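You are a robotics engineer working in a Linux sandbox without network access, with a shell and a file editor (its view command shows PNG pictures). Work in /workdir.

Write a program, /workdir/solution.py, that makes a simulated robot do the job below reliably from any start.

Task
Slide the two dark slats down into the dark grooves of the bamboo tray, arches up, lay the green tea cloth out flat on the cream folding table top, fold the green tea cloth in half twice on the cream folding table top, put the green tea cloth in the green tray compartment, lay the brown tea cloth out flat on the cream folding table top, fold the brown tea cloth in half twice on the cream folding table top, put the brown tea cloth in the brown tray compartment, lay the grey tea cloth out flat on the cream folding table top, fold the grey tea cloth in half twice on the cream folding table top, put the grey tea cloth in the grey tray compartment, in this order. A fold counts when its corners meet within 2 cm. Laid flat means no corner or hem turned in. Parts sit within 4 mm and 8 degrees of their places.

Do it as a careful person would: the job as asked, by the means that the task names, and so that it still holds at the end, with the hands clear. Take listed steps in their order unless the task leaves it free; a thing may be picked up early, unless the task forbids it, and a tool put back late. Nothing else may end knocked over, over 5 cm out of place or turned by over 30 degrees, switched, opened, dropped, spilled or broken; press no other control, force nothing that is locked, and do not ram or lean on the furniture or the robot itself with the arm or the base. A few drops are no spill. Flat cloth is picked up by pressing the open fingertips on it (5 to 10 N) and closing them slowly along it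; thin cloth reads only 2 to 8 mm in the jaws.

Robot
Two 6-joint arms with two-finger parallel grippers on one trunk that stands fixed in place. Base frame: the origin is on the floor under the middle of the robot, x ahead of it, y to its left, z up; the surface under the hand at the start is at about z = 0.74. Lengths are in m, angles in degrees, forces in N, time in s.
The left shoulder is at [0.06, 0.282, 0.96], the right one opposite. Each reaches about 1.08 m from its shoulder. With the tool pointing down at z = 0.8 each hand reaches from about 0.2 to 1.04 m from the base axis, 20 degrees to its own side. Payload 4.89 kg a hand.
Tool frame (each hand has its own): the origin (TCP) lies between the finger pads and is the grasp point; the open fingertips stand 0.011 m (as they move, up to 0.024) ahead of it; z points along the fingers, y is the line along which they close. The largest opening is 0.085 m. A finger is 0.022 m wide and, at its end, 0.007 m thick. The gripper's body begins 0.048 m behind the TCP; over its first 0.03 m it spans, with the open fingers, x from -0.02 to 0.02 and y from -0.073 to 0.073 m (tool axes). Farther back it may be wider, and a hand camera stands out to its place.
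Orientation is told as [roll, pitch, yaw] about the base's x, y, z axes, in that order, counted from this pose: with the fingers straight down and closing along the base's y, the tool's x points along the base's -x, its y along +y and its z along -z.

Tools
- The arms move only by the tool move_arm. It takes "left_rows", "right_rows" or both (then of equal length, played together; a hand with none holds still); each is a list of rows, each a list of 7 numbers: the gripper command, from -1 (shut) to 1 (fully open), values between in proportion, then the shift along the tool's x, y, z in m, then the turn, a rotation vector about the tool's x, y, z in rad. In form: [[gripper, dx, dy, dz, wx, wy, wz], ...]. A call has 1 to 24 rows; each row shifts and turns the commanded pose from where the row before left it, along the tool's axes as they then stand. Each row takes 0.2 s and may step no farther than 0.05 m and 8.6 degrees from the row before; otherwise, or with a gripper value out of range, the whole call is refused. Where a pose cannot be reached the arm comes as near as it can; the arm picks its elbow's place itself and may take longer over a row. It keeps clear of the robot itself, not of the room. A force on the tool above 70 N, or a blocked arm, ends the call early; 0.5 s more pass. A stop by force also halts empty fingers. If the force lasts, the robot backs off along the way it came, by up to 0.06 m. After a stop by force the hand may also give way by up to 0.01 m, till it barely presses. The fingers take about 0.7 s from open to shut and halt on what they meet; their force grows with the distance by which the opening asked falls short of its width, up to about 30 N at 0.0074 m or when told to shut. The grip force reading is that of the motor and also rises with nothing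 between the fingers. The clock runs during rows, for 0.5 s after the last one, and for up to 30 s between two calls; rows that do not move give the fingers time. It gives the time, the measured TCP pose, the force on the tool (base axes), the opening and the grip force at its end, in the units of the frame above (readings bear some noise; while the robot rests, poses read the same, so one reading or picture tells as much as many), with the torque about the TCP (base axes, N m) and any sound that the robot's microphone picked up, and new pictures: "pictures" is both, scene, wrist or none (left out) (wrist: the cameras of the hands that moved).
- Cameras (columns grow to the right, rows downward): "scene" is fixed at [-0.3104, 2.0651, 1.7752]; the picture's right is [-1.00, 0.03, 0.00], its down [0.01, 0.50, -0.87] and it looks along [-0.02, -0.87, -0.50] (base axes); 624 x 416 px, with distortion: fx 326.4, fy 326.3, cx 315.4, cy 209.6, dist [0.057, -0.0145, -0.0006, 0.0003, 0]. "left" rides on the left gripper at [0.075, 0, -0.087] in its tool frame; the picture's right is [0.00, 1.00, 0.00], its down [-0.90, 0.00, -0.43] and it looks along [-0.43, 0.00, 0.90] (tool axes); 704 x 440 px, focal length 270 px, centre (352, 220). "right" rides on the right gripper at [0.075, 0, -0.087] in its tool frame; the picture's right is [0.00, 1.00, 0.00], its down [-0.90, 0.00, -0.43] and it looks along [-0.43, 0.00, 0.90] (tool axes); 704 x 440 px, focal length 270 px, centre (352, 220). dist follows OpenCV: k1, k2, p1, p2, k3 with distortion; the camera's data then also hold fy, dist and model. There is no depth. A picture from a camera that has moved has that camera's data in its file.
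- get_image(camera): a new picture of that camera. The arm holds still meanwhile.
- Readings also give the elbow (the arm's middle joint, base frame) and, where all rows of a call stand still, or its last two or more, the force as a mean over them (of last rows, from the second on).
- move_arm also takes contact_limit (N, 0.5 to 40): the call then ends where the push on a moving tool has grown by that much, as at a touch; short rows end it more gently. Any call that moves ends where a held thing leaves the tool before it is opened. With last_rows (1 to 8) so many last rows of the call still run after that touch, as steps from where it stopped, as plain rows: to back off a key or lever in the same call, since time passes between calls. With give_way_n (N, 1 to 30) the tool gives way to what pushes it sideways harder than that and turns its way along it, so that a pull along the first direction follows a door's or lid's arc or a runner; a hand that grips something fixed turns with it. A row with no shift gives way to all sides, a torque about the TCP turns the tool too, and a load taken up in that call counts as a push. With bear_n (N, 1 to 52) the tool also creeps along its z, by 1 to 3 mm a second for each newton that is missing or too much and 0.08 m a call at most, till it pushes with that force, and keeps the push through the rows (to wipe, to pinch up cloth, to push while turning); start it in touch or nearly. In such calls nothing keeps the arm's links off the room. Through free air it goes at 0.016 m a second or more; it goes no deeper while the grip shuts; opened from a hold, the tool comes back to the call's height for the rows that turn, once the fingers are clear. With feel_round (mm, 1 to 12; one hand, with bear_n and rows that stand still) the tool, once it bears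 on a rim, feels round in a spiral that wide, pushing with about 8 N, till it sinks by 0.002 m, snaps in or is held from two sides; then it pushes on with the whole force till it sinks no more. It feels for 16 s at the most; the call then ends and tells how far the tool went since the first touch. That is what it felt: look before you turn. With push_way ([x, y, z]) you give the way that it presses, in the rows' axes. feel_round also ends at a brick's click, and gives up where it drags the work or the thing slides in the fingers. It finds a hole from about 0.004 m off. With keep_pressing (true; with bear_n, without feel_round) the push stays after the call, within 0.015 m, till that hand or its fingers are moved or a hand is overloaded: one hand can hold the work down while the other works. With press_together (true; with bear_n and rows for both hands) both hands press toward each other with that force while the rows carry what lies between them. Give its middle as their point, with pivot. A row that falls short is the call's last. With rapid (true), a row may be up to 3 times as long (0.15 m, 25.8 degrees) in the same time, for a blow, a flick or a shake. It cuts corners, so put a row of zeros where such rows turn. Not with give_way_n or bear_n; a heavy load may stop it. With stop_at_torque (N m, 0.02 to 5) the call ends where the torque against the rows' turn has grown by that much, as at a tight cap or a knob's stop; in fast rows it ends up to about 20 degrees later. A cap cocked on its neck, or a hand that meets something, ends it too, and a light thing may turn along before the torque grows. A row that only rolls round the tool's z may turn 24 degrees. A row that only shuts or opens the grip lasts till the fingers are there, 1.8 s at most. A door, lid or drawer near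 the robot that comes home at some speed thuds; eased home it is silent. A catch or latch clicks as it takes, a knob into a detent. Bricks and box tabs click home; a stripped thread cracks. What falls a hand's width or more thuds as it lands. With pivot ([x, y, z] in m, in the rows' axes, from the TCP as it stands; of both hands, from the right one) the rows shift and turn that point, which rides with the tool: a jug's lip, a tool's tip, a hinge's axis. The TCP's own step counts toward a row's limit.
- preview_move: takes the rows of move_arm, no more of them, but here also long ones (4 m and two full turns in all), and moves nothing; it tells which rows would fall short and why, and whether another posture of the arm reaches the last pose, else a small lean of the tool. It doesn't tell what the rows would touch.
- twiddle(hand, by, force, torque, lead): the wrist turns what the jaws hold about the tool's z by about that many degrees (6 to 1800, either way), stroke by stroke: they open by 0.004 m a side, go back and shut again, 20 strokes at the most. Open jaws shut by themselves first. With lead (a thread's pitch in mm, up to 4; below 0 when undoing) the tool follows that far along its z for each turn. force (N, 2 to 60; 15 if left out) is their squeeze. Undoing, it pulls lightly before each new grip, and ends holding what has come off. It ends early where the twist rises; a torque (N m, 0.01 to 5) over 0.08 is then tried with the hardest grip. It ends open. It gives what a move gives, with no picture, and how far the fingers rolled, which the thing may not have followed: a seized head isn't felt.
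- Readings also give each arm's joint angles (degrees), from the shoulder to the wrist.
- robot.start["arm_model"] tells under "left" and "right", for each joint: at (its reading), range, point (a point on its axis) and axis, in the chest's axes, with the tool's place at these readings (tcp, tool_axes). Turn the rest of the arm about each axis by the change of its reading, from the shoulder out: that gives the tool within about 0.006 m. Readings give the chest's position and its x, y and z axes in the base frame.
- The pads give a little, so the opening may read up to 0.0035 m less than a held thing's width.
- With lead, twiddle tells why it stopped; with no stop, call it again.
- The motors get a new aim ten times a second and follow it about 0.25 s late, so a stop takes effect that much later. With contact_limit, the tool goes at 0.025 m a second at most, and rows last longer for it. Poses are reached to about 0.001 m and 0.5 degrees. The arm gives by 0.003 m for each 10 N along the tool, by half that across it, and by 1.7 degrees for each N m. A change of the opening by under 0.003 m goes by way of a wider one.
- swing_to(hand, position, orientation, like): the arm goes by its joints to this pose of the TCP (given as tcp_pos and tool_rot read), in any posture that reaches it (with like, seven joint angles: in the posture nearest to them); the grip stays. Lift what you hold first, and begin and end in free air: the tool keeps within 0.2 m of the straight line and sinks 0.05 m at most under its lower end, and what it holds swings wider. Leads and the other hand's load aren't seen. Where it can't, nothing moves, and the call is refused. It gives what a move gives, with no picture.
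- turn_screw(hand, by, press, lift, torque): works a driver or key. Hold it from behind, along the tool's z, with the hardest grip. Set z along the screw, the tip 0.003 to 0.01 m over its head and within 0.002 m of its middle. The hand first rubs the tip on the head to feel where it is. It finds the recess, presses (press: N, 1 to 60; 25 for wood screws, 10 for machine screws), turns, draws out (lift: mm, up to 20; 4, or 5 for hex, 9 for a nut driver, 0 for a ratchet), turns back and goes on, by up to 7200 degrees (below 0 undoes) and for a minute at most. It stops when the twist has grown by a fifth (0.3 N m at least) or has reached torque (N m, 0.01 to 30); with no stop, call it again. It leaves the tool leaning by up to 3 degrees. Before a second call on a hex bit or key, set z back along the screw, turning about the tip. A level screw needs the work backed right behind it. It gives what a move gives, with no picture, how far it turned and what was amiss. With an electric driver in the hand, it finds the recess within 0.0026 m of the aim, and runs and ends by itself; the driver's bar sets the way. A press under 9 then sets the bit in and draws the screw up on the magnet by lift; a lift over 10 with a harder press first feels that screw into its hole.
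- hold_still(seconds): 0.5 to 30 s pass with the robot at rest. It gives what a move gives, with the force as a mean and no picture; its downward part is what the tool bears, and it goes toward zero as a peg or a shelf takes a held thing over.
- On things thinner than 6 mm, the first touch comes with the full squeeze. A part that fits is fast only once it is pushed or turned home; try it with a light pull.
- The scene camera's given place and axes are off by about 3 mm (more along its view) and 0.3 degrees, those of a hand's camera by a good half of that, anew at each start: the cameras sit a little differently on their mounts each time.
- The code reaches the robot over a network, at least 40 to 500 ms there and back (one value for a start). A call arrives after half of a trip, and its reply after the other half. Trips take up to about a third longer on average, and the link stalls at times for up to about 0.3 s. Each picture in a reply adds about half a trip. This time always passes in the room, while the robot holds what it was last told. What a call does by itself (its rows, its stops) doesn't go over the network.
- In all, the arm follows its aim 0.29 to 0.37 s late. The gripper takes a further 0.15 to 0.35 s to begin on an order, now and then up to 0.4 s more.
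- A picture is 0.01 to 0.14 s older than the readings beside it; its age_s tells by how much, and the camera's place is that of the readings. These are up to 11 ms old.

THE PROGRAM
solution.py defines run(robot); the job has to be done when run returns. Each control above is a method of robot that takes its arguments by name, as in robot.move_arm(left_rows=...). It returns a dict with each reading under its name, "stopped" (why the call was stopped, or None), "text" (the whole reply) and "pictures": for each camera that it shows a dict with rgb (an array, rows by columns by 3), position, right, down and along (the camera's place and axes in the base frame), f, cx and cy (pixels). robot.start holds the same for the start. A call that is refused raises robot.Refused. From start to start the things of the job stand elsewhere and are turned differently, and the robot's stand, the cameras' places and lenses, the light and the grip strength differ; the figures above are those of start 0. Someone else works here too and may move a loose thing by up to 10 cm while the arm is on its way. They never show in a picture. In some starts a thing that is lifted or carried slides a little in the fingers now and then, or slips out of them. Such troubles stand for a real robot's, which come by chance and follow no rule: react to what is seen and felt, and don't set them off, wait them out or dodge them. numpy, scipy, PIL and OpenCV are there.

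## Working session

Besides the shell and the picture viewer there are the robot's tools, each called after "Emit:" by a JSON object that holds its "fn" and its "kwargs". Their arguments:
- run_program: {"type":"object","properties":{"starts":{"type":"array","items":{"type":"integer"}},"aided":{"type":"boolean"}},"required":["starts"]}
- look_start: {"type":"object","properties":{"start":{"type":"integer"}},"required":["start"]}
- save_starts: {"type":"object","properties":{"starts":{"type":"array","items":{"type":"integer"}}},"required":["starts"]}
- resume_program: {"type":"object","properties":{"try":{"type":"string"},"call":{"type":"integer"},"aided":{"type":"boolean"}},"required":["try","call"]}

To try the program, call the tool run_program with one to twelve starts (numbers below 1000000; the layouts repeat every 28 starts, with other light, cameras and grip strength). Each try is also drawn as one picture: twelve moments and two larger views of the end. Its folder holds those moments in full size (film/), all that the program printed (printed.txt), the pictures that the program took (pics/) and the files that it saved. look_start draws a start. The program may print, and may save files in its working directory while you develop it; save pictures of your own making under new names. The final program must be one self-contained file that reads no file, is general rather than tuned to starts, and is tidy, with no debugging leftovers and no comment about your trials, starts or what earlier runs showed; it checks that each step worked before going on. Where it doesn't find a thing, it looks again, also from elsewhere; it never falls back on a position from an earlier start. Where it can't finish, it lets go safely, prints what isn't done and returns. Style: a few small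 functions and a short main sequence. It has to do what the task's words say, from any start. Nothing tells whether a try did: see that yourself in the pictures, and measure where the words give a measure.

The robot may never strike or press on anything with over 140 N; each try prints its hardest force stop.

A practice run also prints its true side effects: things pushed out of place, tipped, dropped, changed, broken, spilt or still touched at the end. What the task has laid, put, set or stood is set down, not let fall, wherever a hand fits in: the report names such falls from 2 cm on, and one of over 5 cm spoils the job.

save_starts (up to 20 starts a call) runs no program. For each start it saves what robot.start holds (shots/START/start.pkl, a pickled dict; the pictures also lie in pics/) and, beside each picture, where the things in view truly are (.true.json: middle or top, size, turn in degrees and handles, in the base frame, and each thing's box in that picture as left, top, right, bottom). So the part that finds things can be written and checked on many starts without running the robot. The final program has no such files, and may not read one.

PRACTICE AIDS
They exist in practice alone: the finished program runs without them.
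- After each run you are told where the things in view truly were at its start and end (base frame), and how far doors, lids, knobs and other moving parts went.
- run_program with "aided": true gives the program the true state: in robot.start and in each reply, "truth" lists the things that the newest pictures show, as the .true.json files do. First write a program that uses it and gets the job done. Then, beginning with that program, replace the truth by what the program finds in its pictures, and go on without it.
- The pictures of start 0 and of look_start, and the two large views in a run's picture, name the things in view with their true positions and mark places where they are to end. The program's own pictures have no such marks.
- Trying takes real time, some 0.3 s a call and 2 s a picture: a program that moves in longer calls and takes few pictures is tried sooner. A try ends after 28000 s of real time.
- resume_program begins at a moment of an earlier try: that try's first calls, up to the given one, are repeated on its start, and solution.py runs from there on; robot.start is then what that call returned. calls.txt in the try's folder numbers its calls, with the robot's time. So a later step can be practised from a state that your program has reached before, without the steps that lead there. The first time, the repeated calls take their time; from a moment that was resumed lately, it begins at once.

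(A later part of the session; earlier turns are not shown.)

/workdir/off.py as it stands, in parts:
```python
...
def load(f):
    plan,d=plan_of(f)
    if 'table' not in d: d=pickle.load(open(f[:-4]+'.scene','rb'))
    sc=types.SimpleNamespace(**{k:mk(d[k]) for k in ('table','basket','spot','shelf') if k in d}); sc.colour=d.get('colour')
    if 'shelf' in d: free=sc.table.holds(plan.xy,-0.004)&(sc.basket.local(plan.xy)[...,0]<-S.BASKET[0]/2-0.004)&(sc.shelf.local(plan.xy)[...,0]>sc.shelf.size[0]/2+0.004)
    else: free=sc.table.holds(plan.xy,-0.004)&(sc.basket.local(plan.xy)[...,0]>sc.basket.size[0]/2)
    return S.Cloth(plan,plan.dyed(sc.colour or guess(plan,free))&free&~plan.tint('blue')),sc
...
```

View /workdir/v/a.jpg

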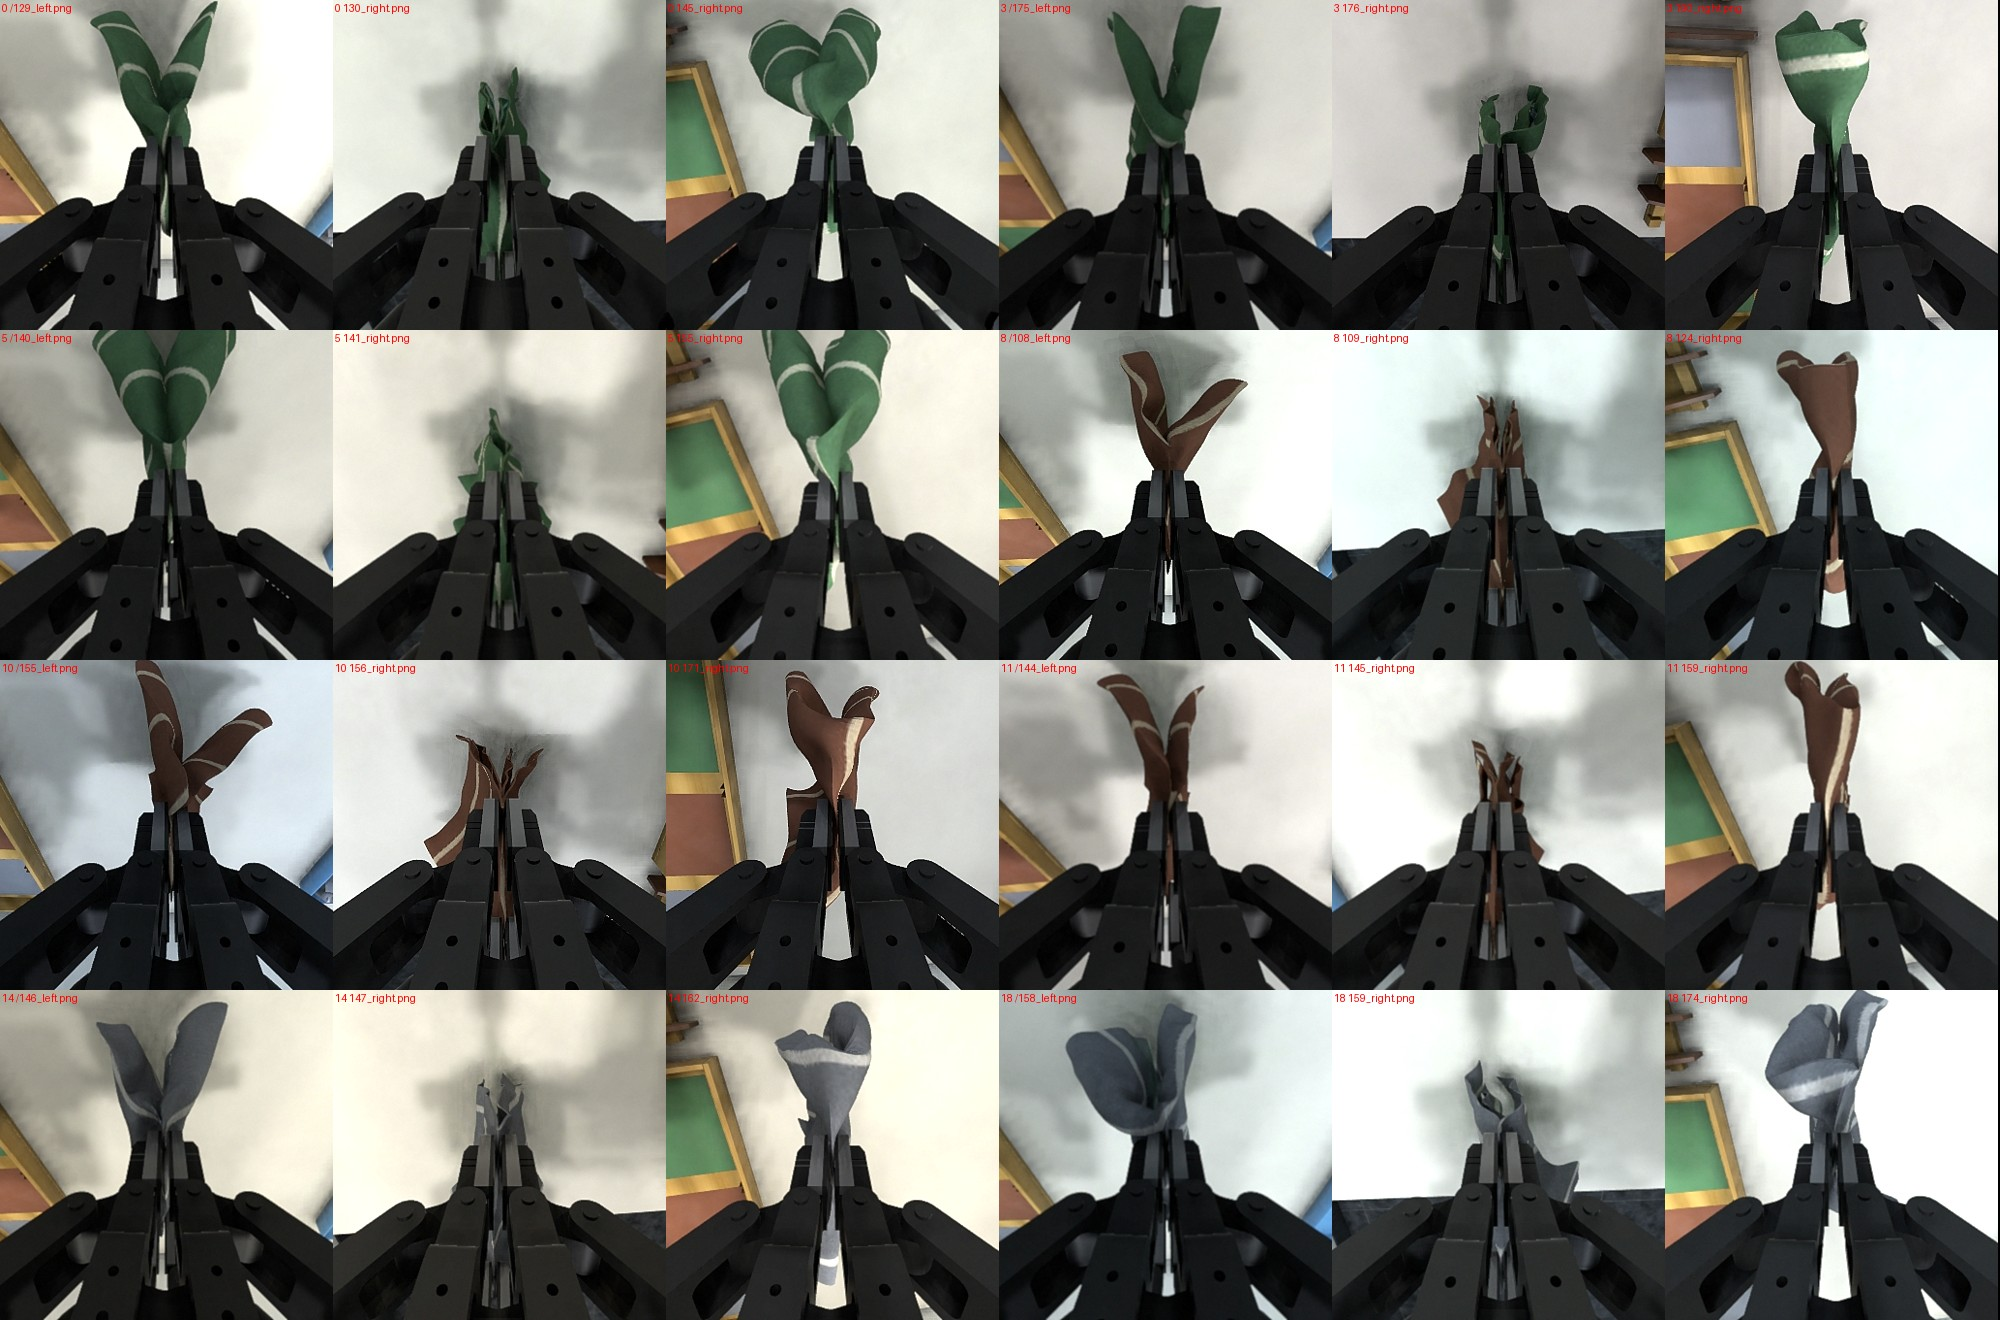

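```bash
cd /workdir
python3 - <<'EOF'
from PIL import Image
W=Image.new('RGB',(4*500,2*313))
for k,s in enumerate((0,3,14,21)):
    for j,c in enumerate(('left','right')):
        W.paste(Image.open(f'shots/{s}/pics/000_{c}.png').resize((500,313)),(k*500,j*313))
W.save('v/a.jpg',quality=90)
import json
for t in json.load(open('shots/0/pics/000_scene.true.json'))['things']:
    if 'slat' in t['name'] or 'tray' in t['name']: print({k:v for k,v in t.items() if k!='box'})
EOF
```

```text
{'name': 'bamboo tray', 'centre': [0.651, -0.229, 0.756], 'size': [0.182, 0.502, 0.032], 'yaw': -135.0, 'tilt': 0, 'foot_top_z': [0.74, 0.772]}
{'name': 'dark slat', 'centre': [0.419, 0.003, 0.765], 'size': [0.168, 0.005, 0.042], 'yaw': -135.0, 'tilt': 0, 'foot_top_z': [0.744, 0.786]}
{'name': 'dark slat', 'centre': [0.447, -0.025, 0.765], 'size': [0.168, 0.005, 0.042], 'yaw': -135.0, 'tilt': 0, 'foot_top_z': [0.744, 0.786]}
{'name': 'green tray compartment', 'top': [0.534, -0.112, 0.747], 'size': [0.16, 0.16], 'yaw': -135.0}
{'name': 'brown tray compartment', 'top': [0.651, -0.229, 0.747], 'size': [0.16, 0.16], 'yaw': -135.0}
{'name': 'grey tray compartment', 'top': [0.767, -0.346, 0.747], 'size': [0.16, 0.16], 'yaw': -135.0}
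```

View /workdir/v/a.jpg

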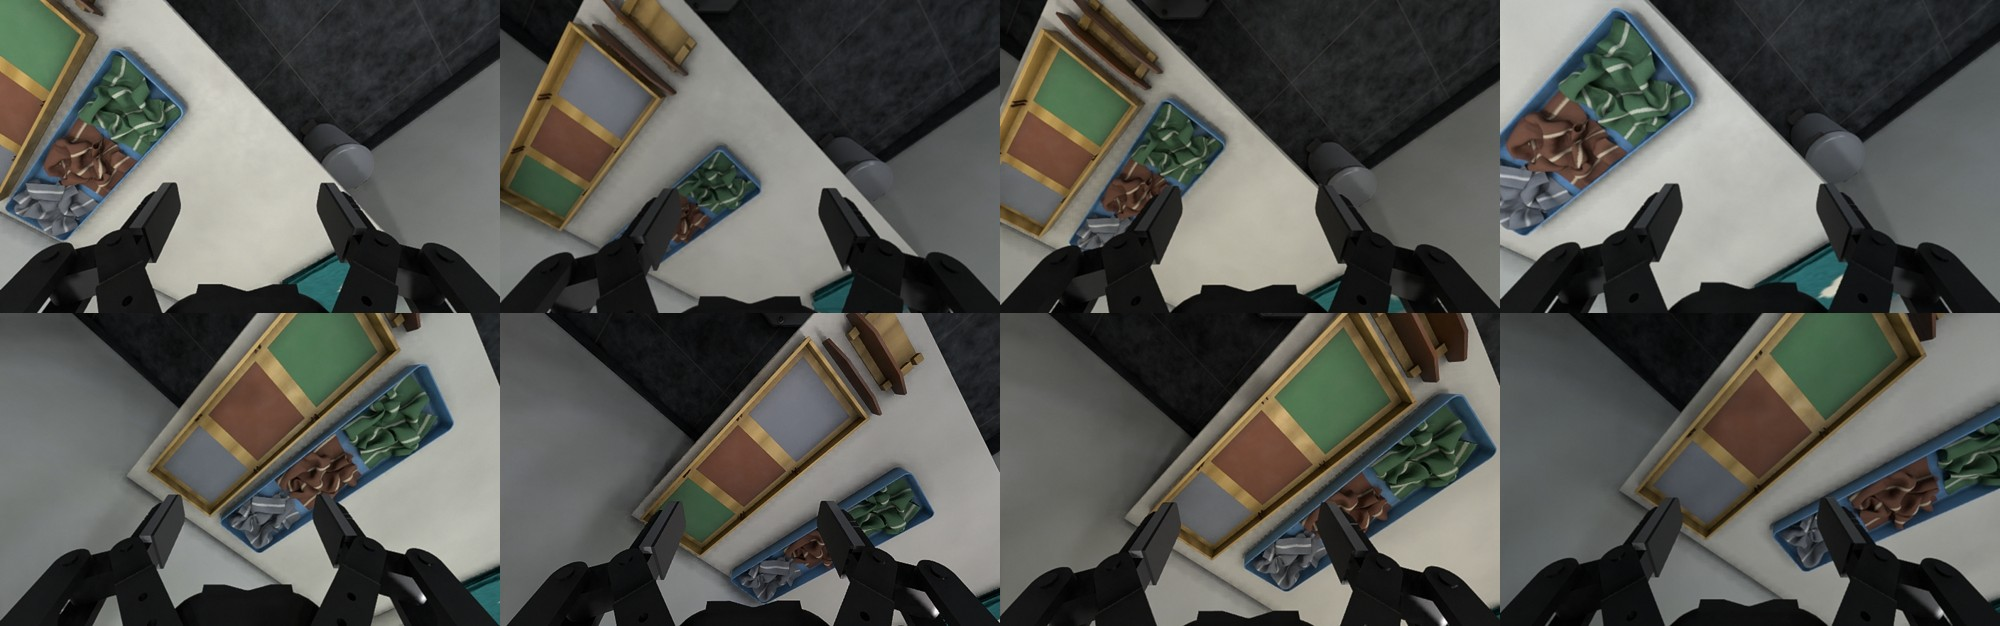

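```bash
cd /workdir; python3 - <<'EOF'
from PIL import Image
import json
W=Image.new('RGB',(2*1000,2*625))
for k,n in enumerate((6,8,13,18)):
    W.paste(Image.open(f'runs/003_start0/pics/{n:03d}_right.png').resize((1000,625),Image.LANCZOS),(k%2*1000,k//2*625))
    print(n,json.load(open(f'runs/003_start0/pics/{n:03d}_right.json'))['position'])
W.save('v/a.jpg',quality=90)
EOF
```

```text
6 [0.3647, 0.0566, 0.9582]
8 [0.5892, -0.1687, 0.9787]
13 [0.6691, 0.0433, 0.9795]
18 [0.7666, -0.1627, 0.9587]
```

View /workdir/v/a.jpg

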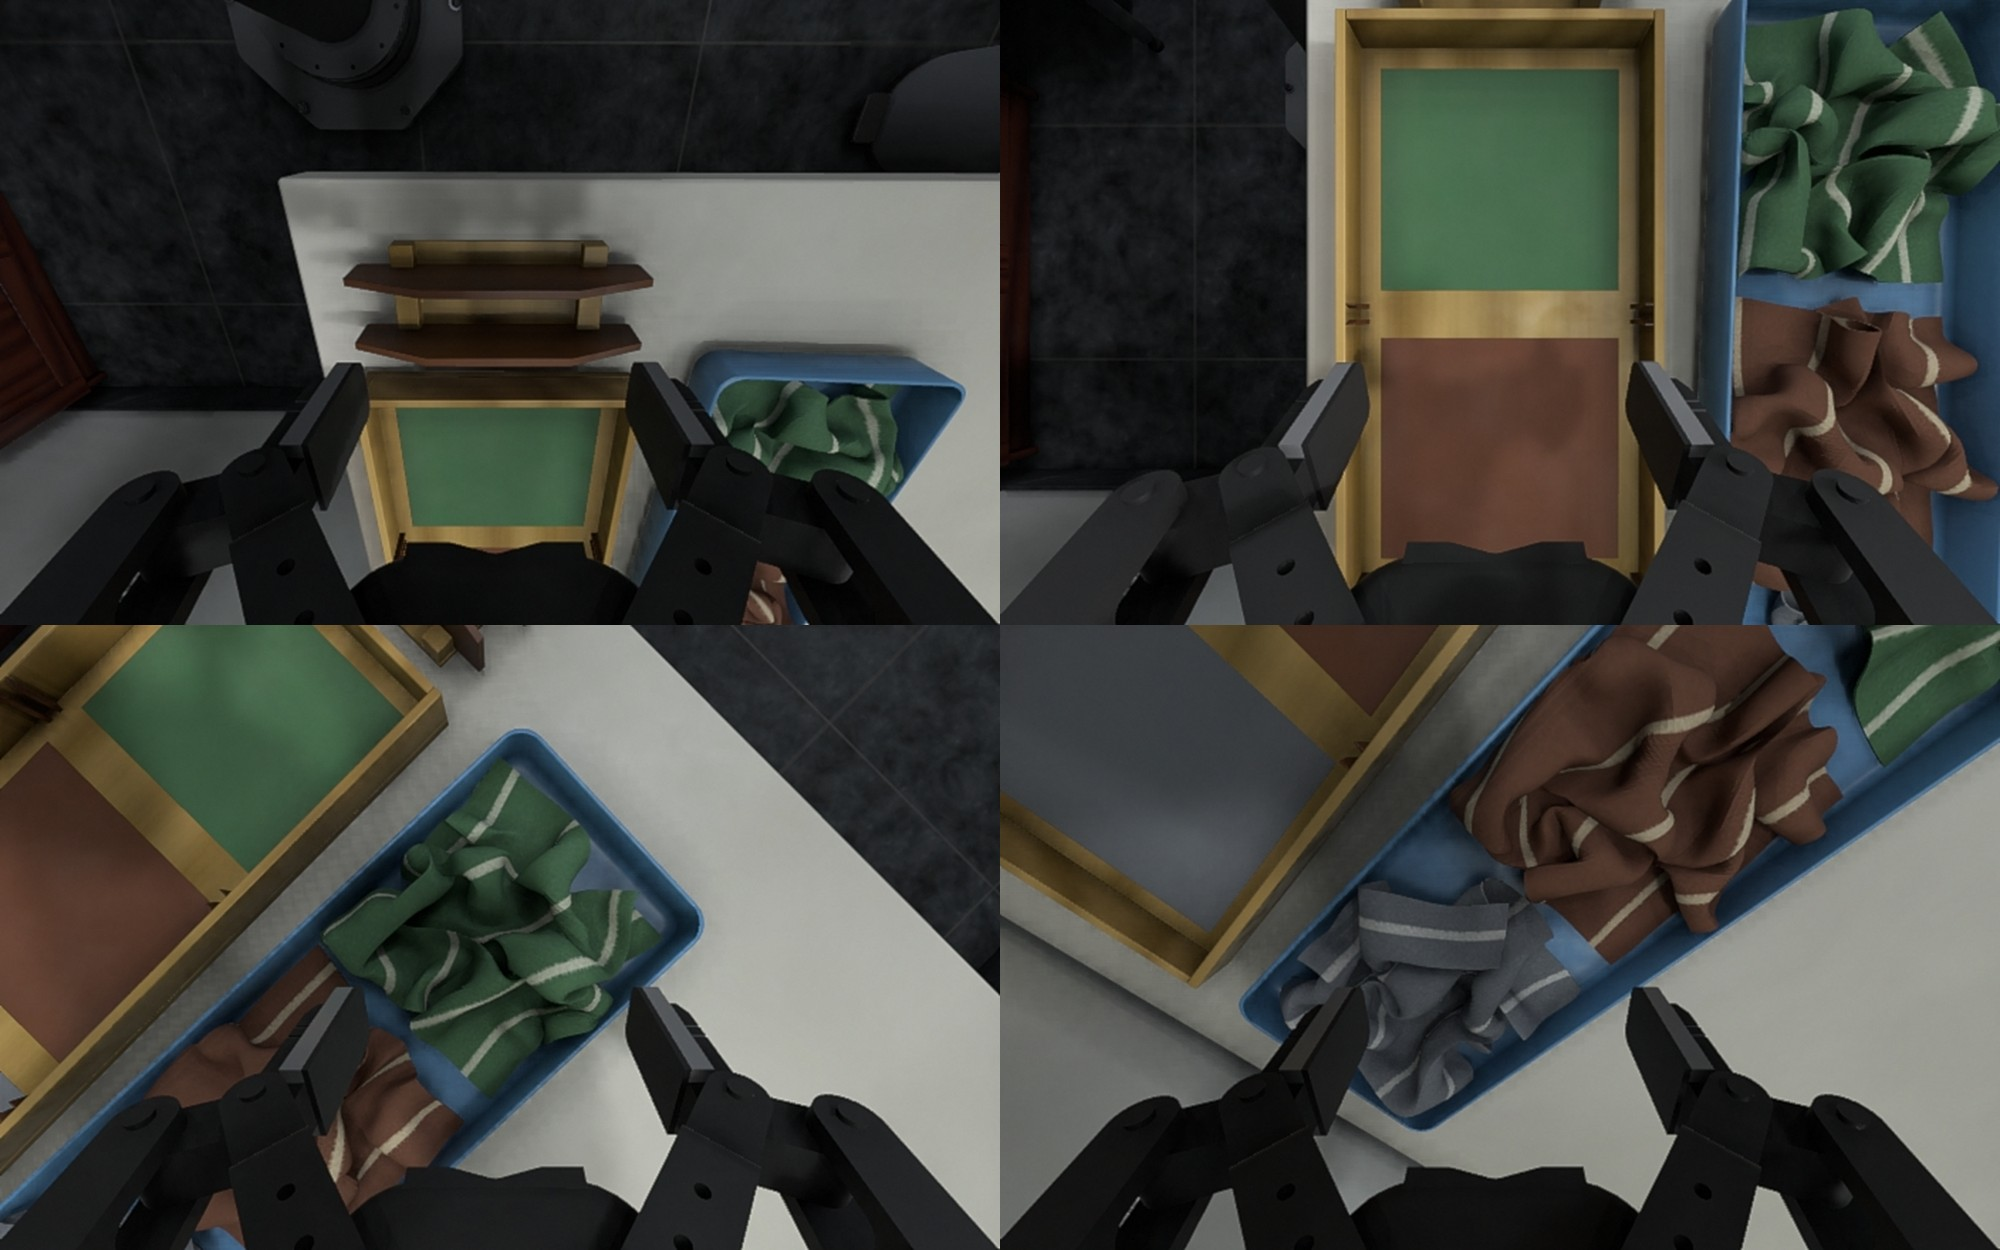

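```bash
cd /workdir; python3 - <<'EOF'
from PIL import Image
import json,numpy as np
W=Image.new('RGB',(2000,1000))
def c(n,box,k):
    im=Image.open(f'runs/003_start0/pics/{n:03d}_right.png').convert('RGB').crop(box).resize((500,500),Image.BICUBIC)
    W.paste(Image.fromarray(np.clip(np.array(im)*2.2,0,255).astype(np.uint8)),(k%4*500,k//4*500))
c(8,(228,198,272,242),0); c(8,(430,198,474,242),1); c(13,(0,30,60,90),2); c(13,(130,160,190,220),3)
c(11,(228,198,272,242),4); c(11,(430,198,474,242),5); c(6,(235,160,335,260),6); c(6,(370,160,470,260),7)
W.save('v/a.jpg',quality=90)
for n in (8,11): print(json.load(open(f'runs/003_start0/pics/{n:03d}_right.json')))
EOF
```

```text
{'position': [0.5892, -0.1687, 0.9787], 'right': [0.7065, 0.7077, 0.0014], 'down': [0.7077, -0.7065, -0.0006], 'along': [0.0006, 0.0014, -1.0], 'f': 270.5, 'cx': 352.0, 'cy': 220.0, 'age_s': 0.051}
{'position': [0.5239, -0.2353, 0.9586], 'right': [-0.7056, 0.7086, -0.0033], 'down': [0.6387, 0.6381, 0.4301], 'along': [0.3069, 0.3014, -0.9027], 'f': 270.5, 'cx': 352.0, 'cy': 220.0, 'age_s': 0.032}
```

View /workdir/v/a.jpg

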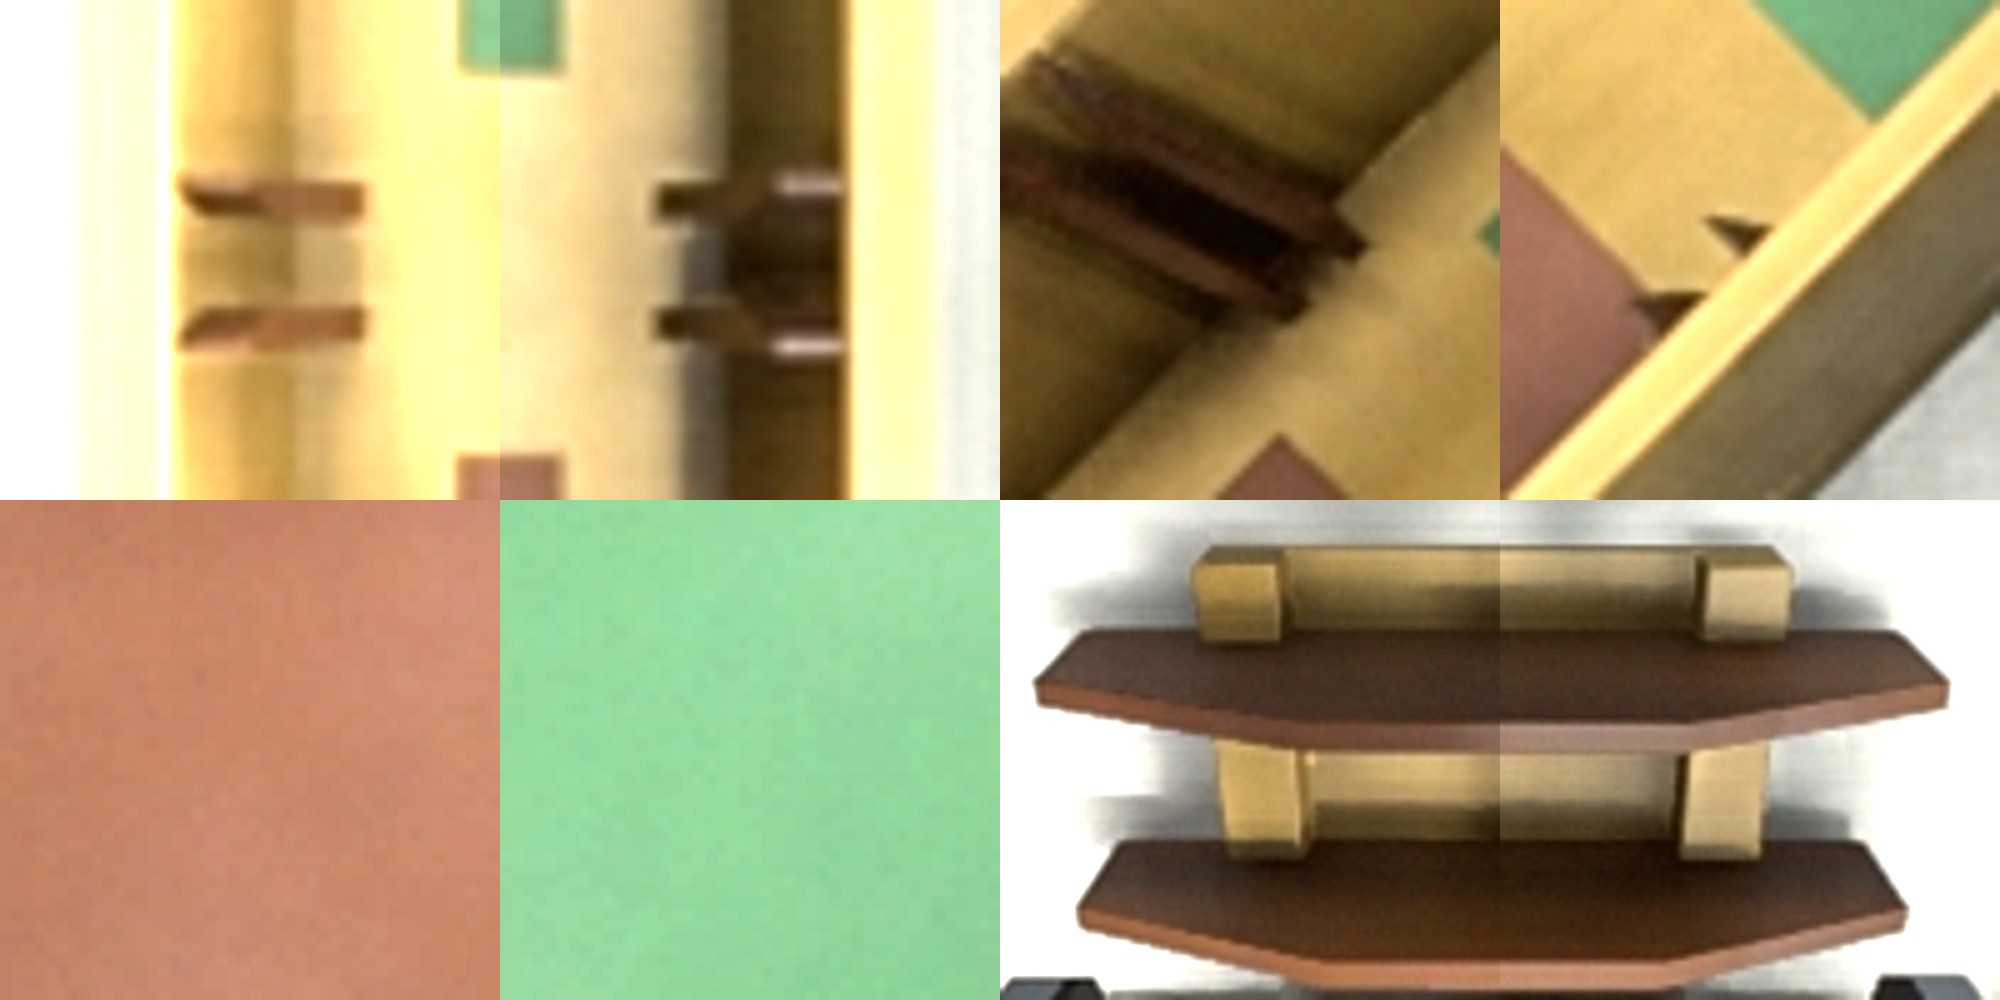

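```bash
cd /workdir; grep -H STOP runs/01[034]_start*/log.txt runs/009_start*/log.txt | grep -v -i 'contact\|touch\|grown' | sed 's/log.txt: *//; s/runs.//' | awk '{print $1,$2, substr($0,index($0,"STOP"))}' | cut -c1-150 | head -30; grep -h STOP runs/014_start*/log.txt | sed 's/.*STOP//' | cut -c1-50 | sort | uniq -c; grep -A12 'k009_left area' runs/014_start13/log.txt | cut -c1-200 | tail -7
python3 - <<'EOF'
import json,numpy as np
for s in range(28):
    T={}
    for c in ('scene','left','right'):
        for t in json.load(open(f'/workdir/shots/{s}/pics/000_{c}.true.json'))['things']: T[(t['name'],tuple(t.get('centre',t.get('top'))))]=t
    uv=lambda p:np.array([p[0]+p[1],p[1]-p[0]])/2**.5
    tr=[t for t in T.values() if t['name']=='bamboo tray'][0]
    sl=[t for t in T.values() if t['name']=='dark slat']
    print(s,' '.join(f"{(uv(t['centre'])-uv(tr['centre'])).round(3)} z{t['centre'][2]} y{t['yaw']+135:.0f} t{t['tilt']}" for t in sl), [t['size'] for t in T.values() if 'basket' in t['name']] if s<1 else '')
EOF
```

```text
010_start0/#30 t65 STOP row 23 (left hand): the force on the tool changed by as much as was asked; the commanded 
010_start0/#53 t122 STOP row 21 (right hand): the force on the tool changed by as much as was asked; the commanded
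010_start0/#64 t149 STOP row 5 (right hand): the force on the tool changed by as much as was asked; the commanded 
010_start0/#74 t172 STOP row 2 (left hand): the held thing left the tool; the commanded pose is now the measured o
010_start0/#80 t186 STOP row 3 (right hand): the force on the tool changed by as much as was asked; the commanded 
010_start0/#102 t234 STOP row 4 (right hand): the force on the tool changed by as much as was asked; the commanded 
010_start0/#133 t302 STOP row 3 (right hand): the force on the tool changed by as much as was asked; the commanded 
010_start0/#144 t329 STOP row 3 (right hand): the force on the tool changed by as much as was asked; the commanded 
010_start10/#34 t78 STOP row 15 (right hand): the force on the tool changed by as much as was asked; the commanded
010_start10/#45 t108 STOP row 14 (right hand): the force on the tool changed by as much as was asked; the commanded
010_start10/#61 t146 STOP row 3 (left hand): the force on the tool changed by as much as was asked; the commanded p
010_start10/#74 t180 STOP row 4 (right hand): the force on the tool changed by as much as was asked; the commanded 
010_start10/#85 t209 STOP row 5 (left hand): the force on the tool changed by as much as was asked; the commanded p
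010_start10/#94 t231 STOP row 2 (left hand): the held thing left the tool; the commanded pose is now the measured o
010_start10/#100 t246 STOP row 3 (right hand): the force on the tool changed by as much as was asked; the commanded 
010_start10/#117 t286 STOP row 3 (left hand): the force on the tool changed by as much as was asked; the commanded p
010_start10/#134 t325 STOP row 3 (right hand): the force on the tool changed by as much as was asked; the commanded 
010_start11/#30 t64 STOP row 11 (right hand): the force on the tool changed by as much as was asked; the commanded
010_start11/#46 t104 STOP row 3 (right hand): the force on the tool changed by as much as was asked; the commanded 
010_start11/#69 t158 STOP row 8 (right hand): the force on the tool changed by as much as was asked; the commanded 
010_start11/#81 t185 STOP row 3 (right hand): the force on the tool changed by as much as was asked; the commanded 
010_start11/#98 t224 STOP row 4 (right hand): the force on the tool changed by as much as was asked; the commanded 
010_start11/#112 t259 STOP row 6 (right hand): the force on the tool changed by as much as was asked; the commanded 
010_start11/#124 t286 STOP row 3 (right hand): the force on the tool changed by as much as was asked; the commanded 
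010_start11/#142 t324 STOP row 3 (right hand): the force on the tool changed by as much as was asked; the commanded 
010_start13/#42 t93 STOP row 3 (right hand): the force on the tool changed by as much as was asked; the commanded 
010_start13/#54 t122 STOP row 4 (right hand): the force on the tool changed by as much as was asked; the commanded 
010_start13/#64 t146 STOP row 2 (left hand): the held thing left the tool; the commanded pose is now the measured o
010_start13/#70 t160 STOP row 3 (right hand): the force on the tool changed by as much as was asked; the commanded 
010_start13/#87 t200 STOP row 3 (right hand): the force on the tool changed by as much as was asked; the commanded 
      1  row 10 (left hand): the force on the tool changed
      1  row 12 (right hand): the force on the tool change
      1  row 13 (left hand): the force on the tool changed
      2  row 15 (right hand): the force on the tool change
      2  row 17 (right hand): the force on the tool change
      2  row 2 (right hand): the held thing left the tool;
      1  row 24 (right hand): the force on the tool change
      1  row 3 (left hand): the force on the tool changed 
      2  row 3 (right hand): the force on the tool changed
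      5  row 4 (left hand): the force on the tool changed 
      1  row 4 (left hand): the held thing left the tool; 
      3  row 4 (right hand): the force on the tool changed
      5  row 5 (left hand): the force on the tool changed 
      3  row 5 (right hand): the force on the tool changed
      1  row 6 (left hand): the force on the tool changed 
      5  row 6 (right hand): the force on the tool changed
      1  row 7 (left hand): the arm was blocked (arm near 
      5  row 7 (right hand): the force on the tool changed
      1  row 8 (left hand): the force on the tool changed 
      5  row 8 (right hand): the force on the tool changed
      1  row 9 (left hand): the force on the tool changed 
      5  row 9 (right hand): the force on the tool changed
  #66 t150 n14 3.7/15s R 0.715 -0.077 h0.001 y86 l0 e[ 0 -1 -3] w2.5 F[-0.4 -1.3  7.3] L 0.852 0.046 h0.002 y-9 l0 w2.1 F[1.9 1.1 6.8]
  #67 t151 n2 1.3/10s R 0.715 -0.077 h0.022 y86 l0 e[ 0  0 -4] w2.5 L 0.852 0.047 h0.023 y-9 l0 e[ 0  0 -4] w1.8
pinch 0 {'right': 2.5, 'left': 1.8}
sense -1.0 [44, -51]
  #68 t155 n12 3.6/20s L 0.678 0.249 h0.257 y-6 l0 w1.8 R 0.548 0.120 h0.254 y89 l0 w2.5
  #69 t157 n24 2.4/11s L 0.697 0.268 h0.256 y-6 l0 e[-65 -65   0] w1.2 F[-1.8 -1.7 -1. ] R 0.550 0.120 h0.255 y89 l0 w2.5 F[ 2.2  1.  -0.1] STOP row 8 (left hand): the force on the tool changed by as 
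  #70 t158 n10 1.5/8s L 0.704 0.286 h0.248 y-35 l0 e[-24 -59  28] w0.1 STOP row 4 (left hand): the held thing left the tool; the commanded pose is now the measured o
0 [0.    0.328] z0.765 y0 t0 [0.    0.288] z0.765 y0 t0 [[0.155, 0.52, 0.035]]
1 [0.017 0.358] z0.761 y-2 t0 [0.011 0.296] z0.765 y0 t0 
2 [0.015 0.333] z0.765 y0 t0 [0.016 0.293] z0.765 y0 t0 
3 [0.017 0.272] z0.761 y0 t0 [0.013 0.319] z0.765 y0 t0 
4 [0.008 0.342] z0.765 y0 t0 [0.008 0.303] z0.765 y0 t0 
5 [0.019 0.36 ] z0.761 y-2 t0 [0.011 0.296] z0.765 y0 t0 
6 [-0.007  0.356] z0.761 y-1 t0 [0.009 0.292] z0.765 y0 t0 
7 [0.007 0.311] z0.765 y0 t0 [0.018 0.271] z0.765 y0 t0 
8 [0.004 0.33 ] z0.765 y0 t0 [0.004 0.29 ] z0.765 y0 t0 
9 [-0.001  0.368] z0.761 y1 t0 [-0.003  0.276] z0.761 y-2 t0 
10 [0.011 0.314] z0.765 y0 t0 [0.011 0.274] z0.765 y0 t0 
11 [0.001 0.345] z0.765 y0 t0 [0.001 0.305] z0.765 y0 t0 
12 [0.    0.328] z0.765 y0 t0 [0.001 0.288] z0.765 y0 t0 
13 [0.013 0.332] z0.765 y0 t0 [0.013 0.292] z0.765 y0 t0 
14 [0.    0.328] z0.765 y0 t0 [0.001 0.288] z0.765 y0 t0 
15 [0.    0.328] z0.765 y0 t0 [0.    0.288] z0.765 y0 t0 
16 [-0.002  0.36 ] z0.761 y0 t0 [0.    0.288] z0.765 y0 t0 
17 [0.025 0.371] z0.761 y-3 t0 [0.006 0.303] z0.765 y0 t0 
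18 [0.    0.328] z0.765 y0 t0 [0.001 0.288] z0.765 y0 t0 
19 [-0.002  0.351] z0.761 y-2 t0 [0.005 0.288] z0.765 y0 t0 
20 [0.011 0.316] z0.765 y0 t0 [0.01  0.276] z0.765 y0 t0 
21 [0.005 0.349] z0.765 y0 t0 [-0.005  0.276] z0.761 y-4 t0 
22 [0.008 0.31 ] z0.765 y0 t0 [0.008 0.27 ] z0.765 y0 t0 
23 [0.006 0.351] z0.765 y0 t0 [0.006 0.312] z0.765 y0 t0 
24 [0.021 0.374] z0.761 y-1 t0 [0.005 0.31 ] z0.765 y0 t0 
25 [-0.008  0.358] z0.761 y-1 t0 [0.001 0.298] z0.765 y0 t0 
26 [0.011 0.345] z0.765 y0 t0 [0.013 0.282] z0.761 y1 t0 
27 [0.011 0.315] z0.765 y0 t0 [0.011 0.276] z0.765 y0 t0 
```

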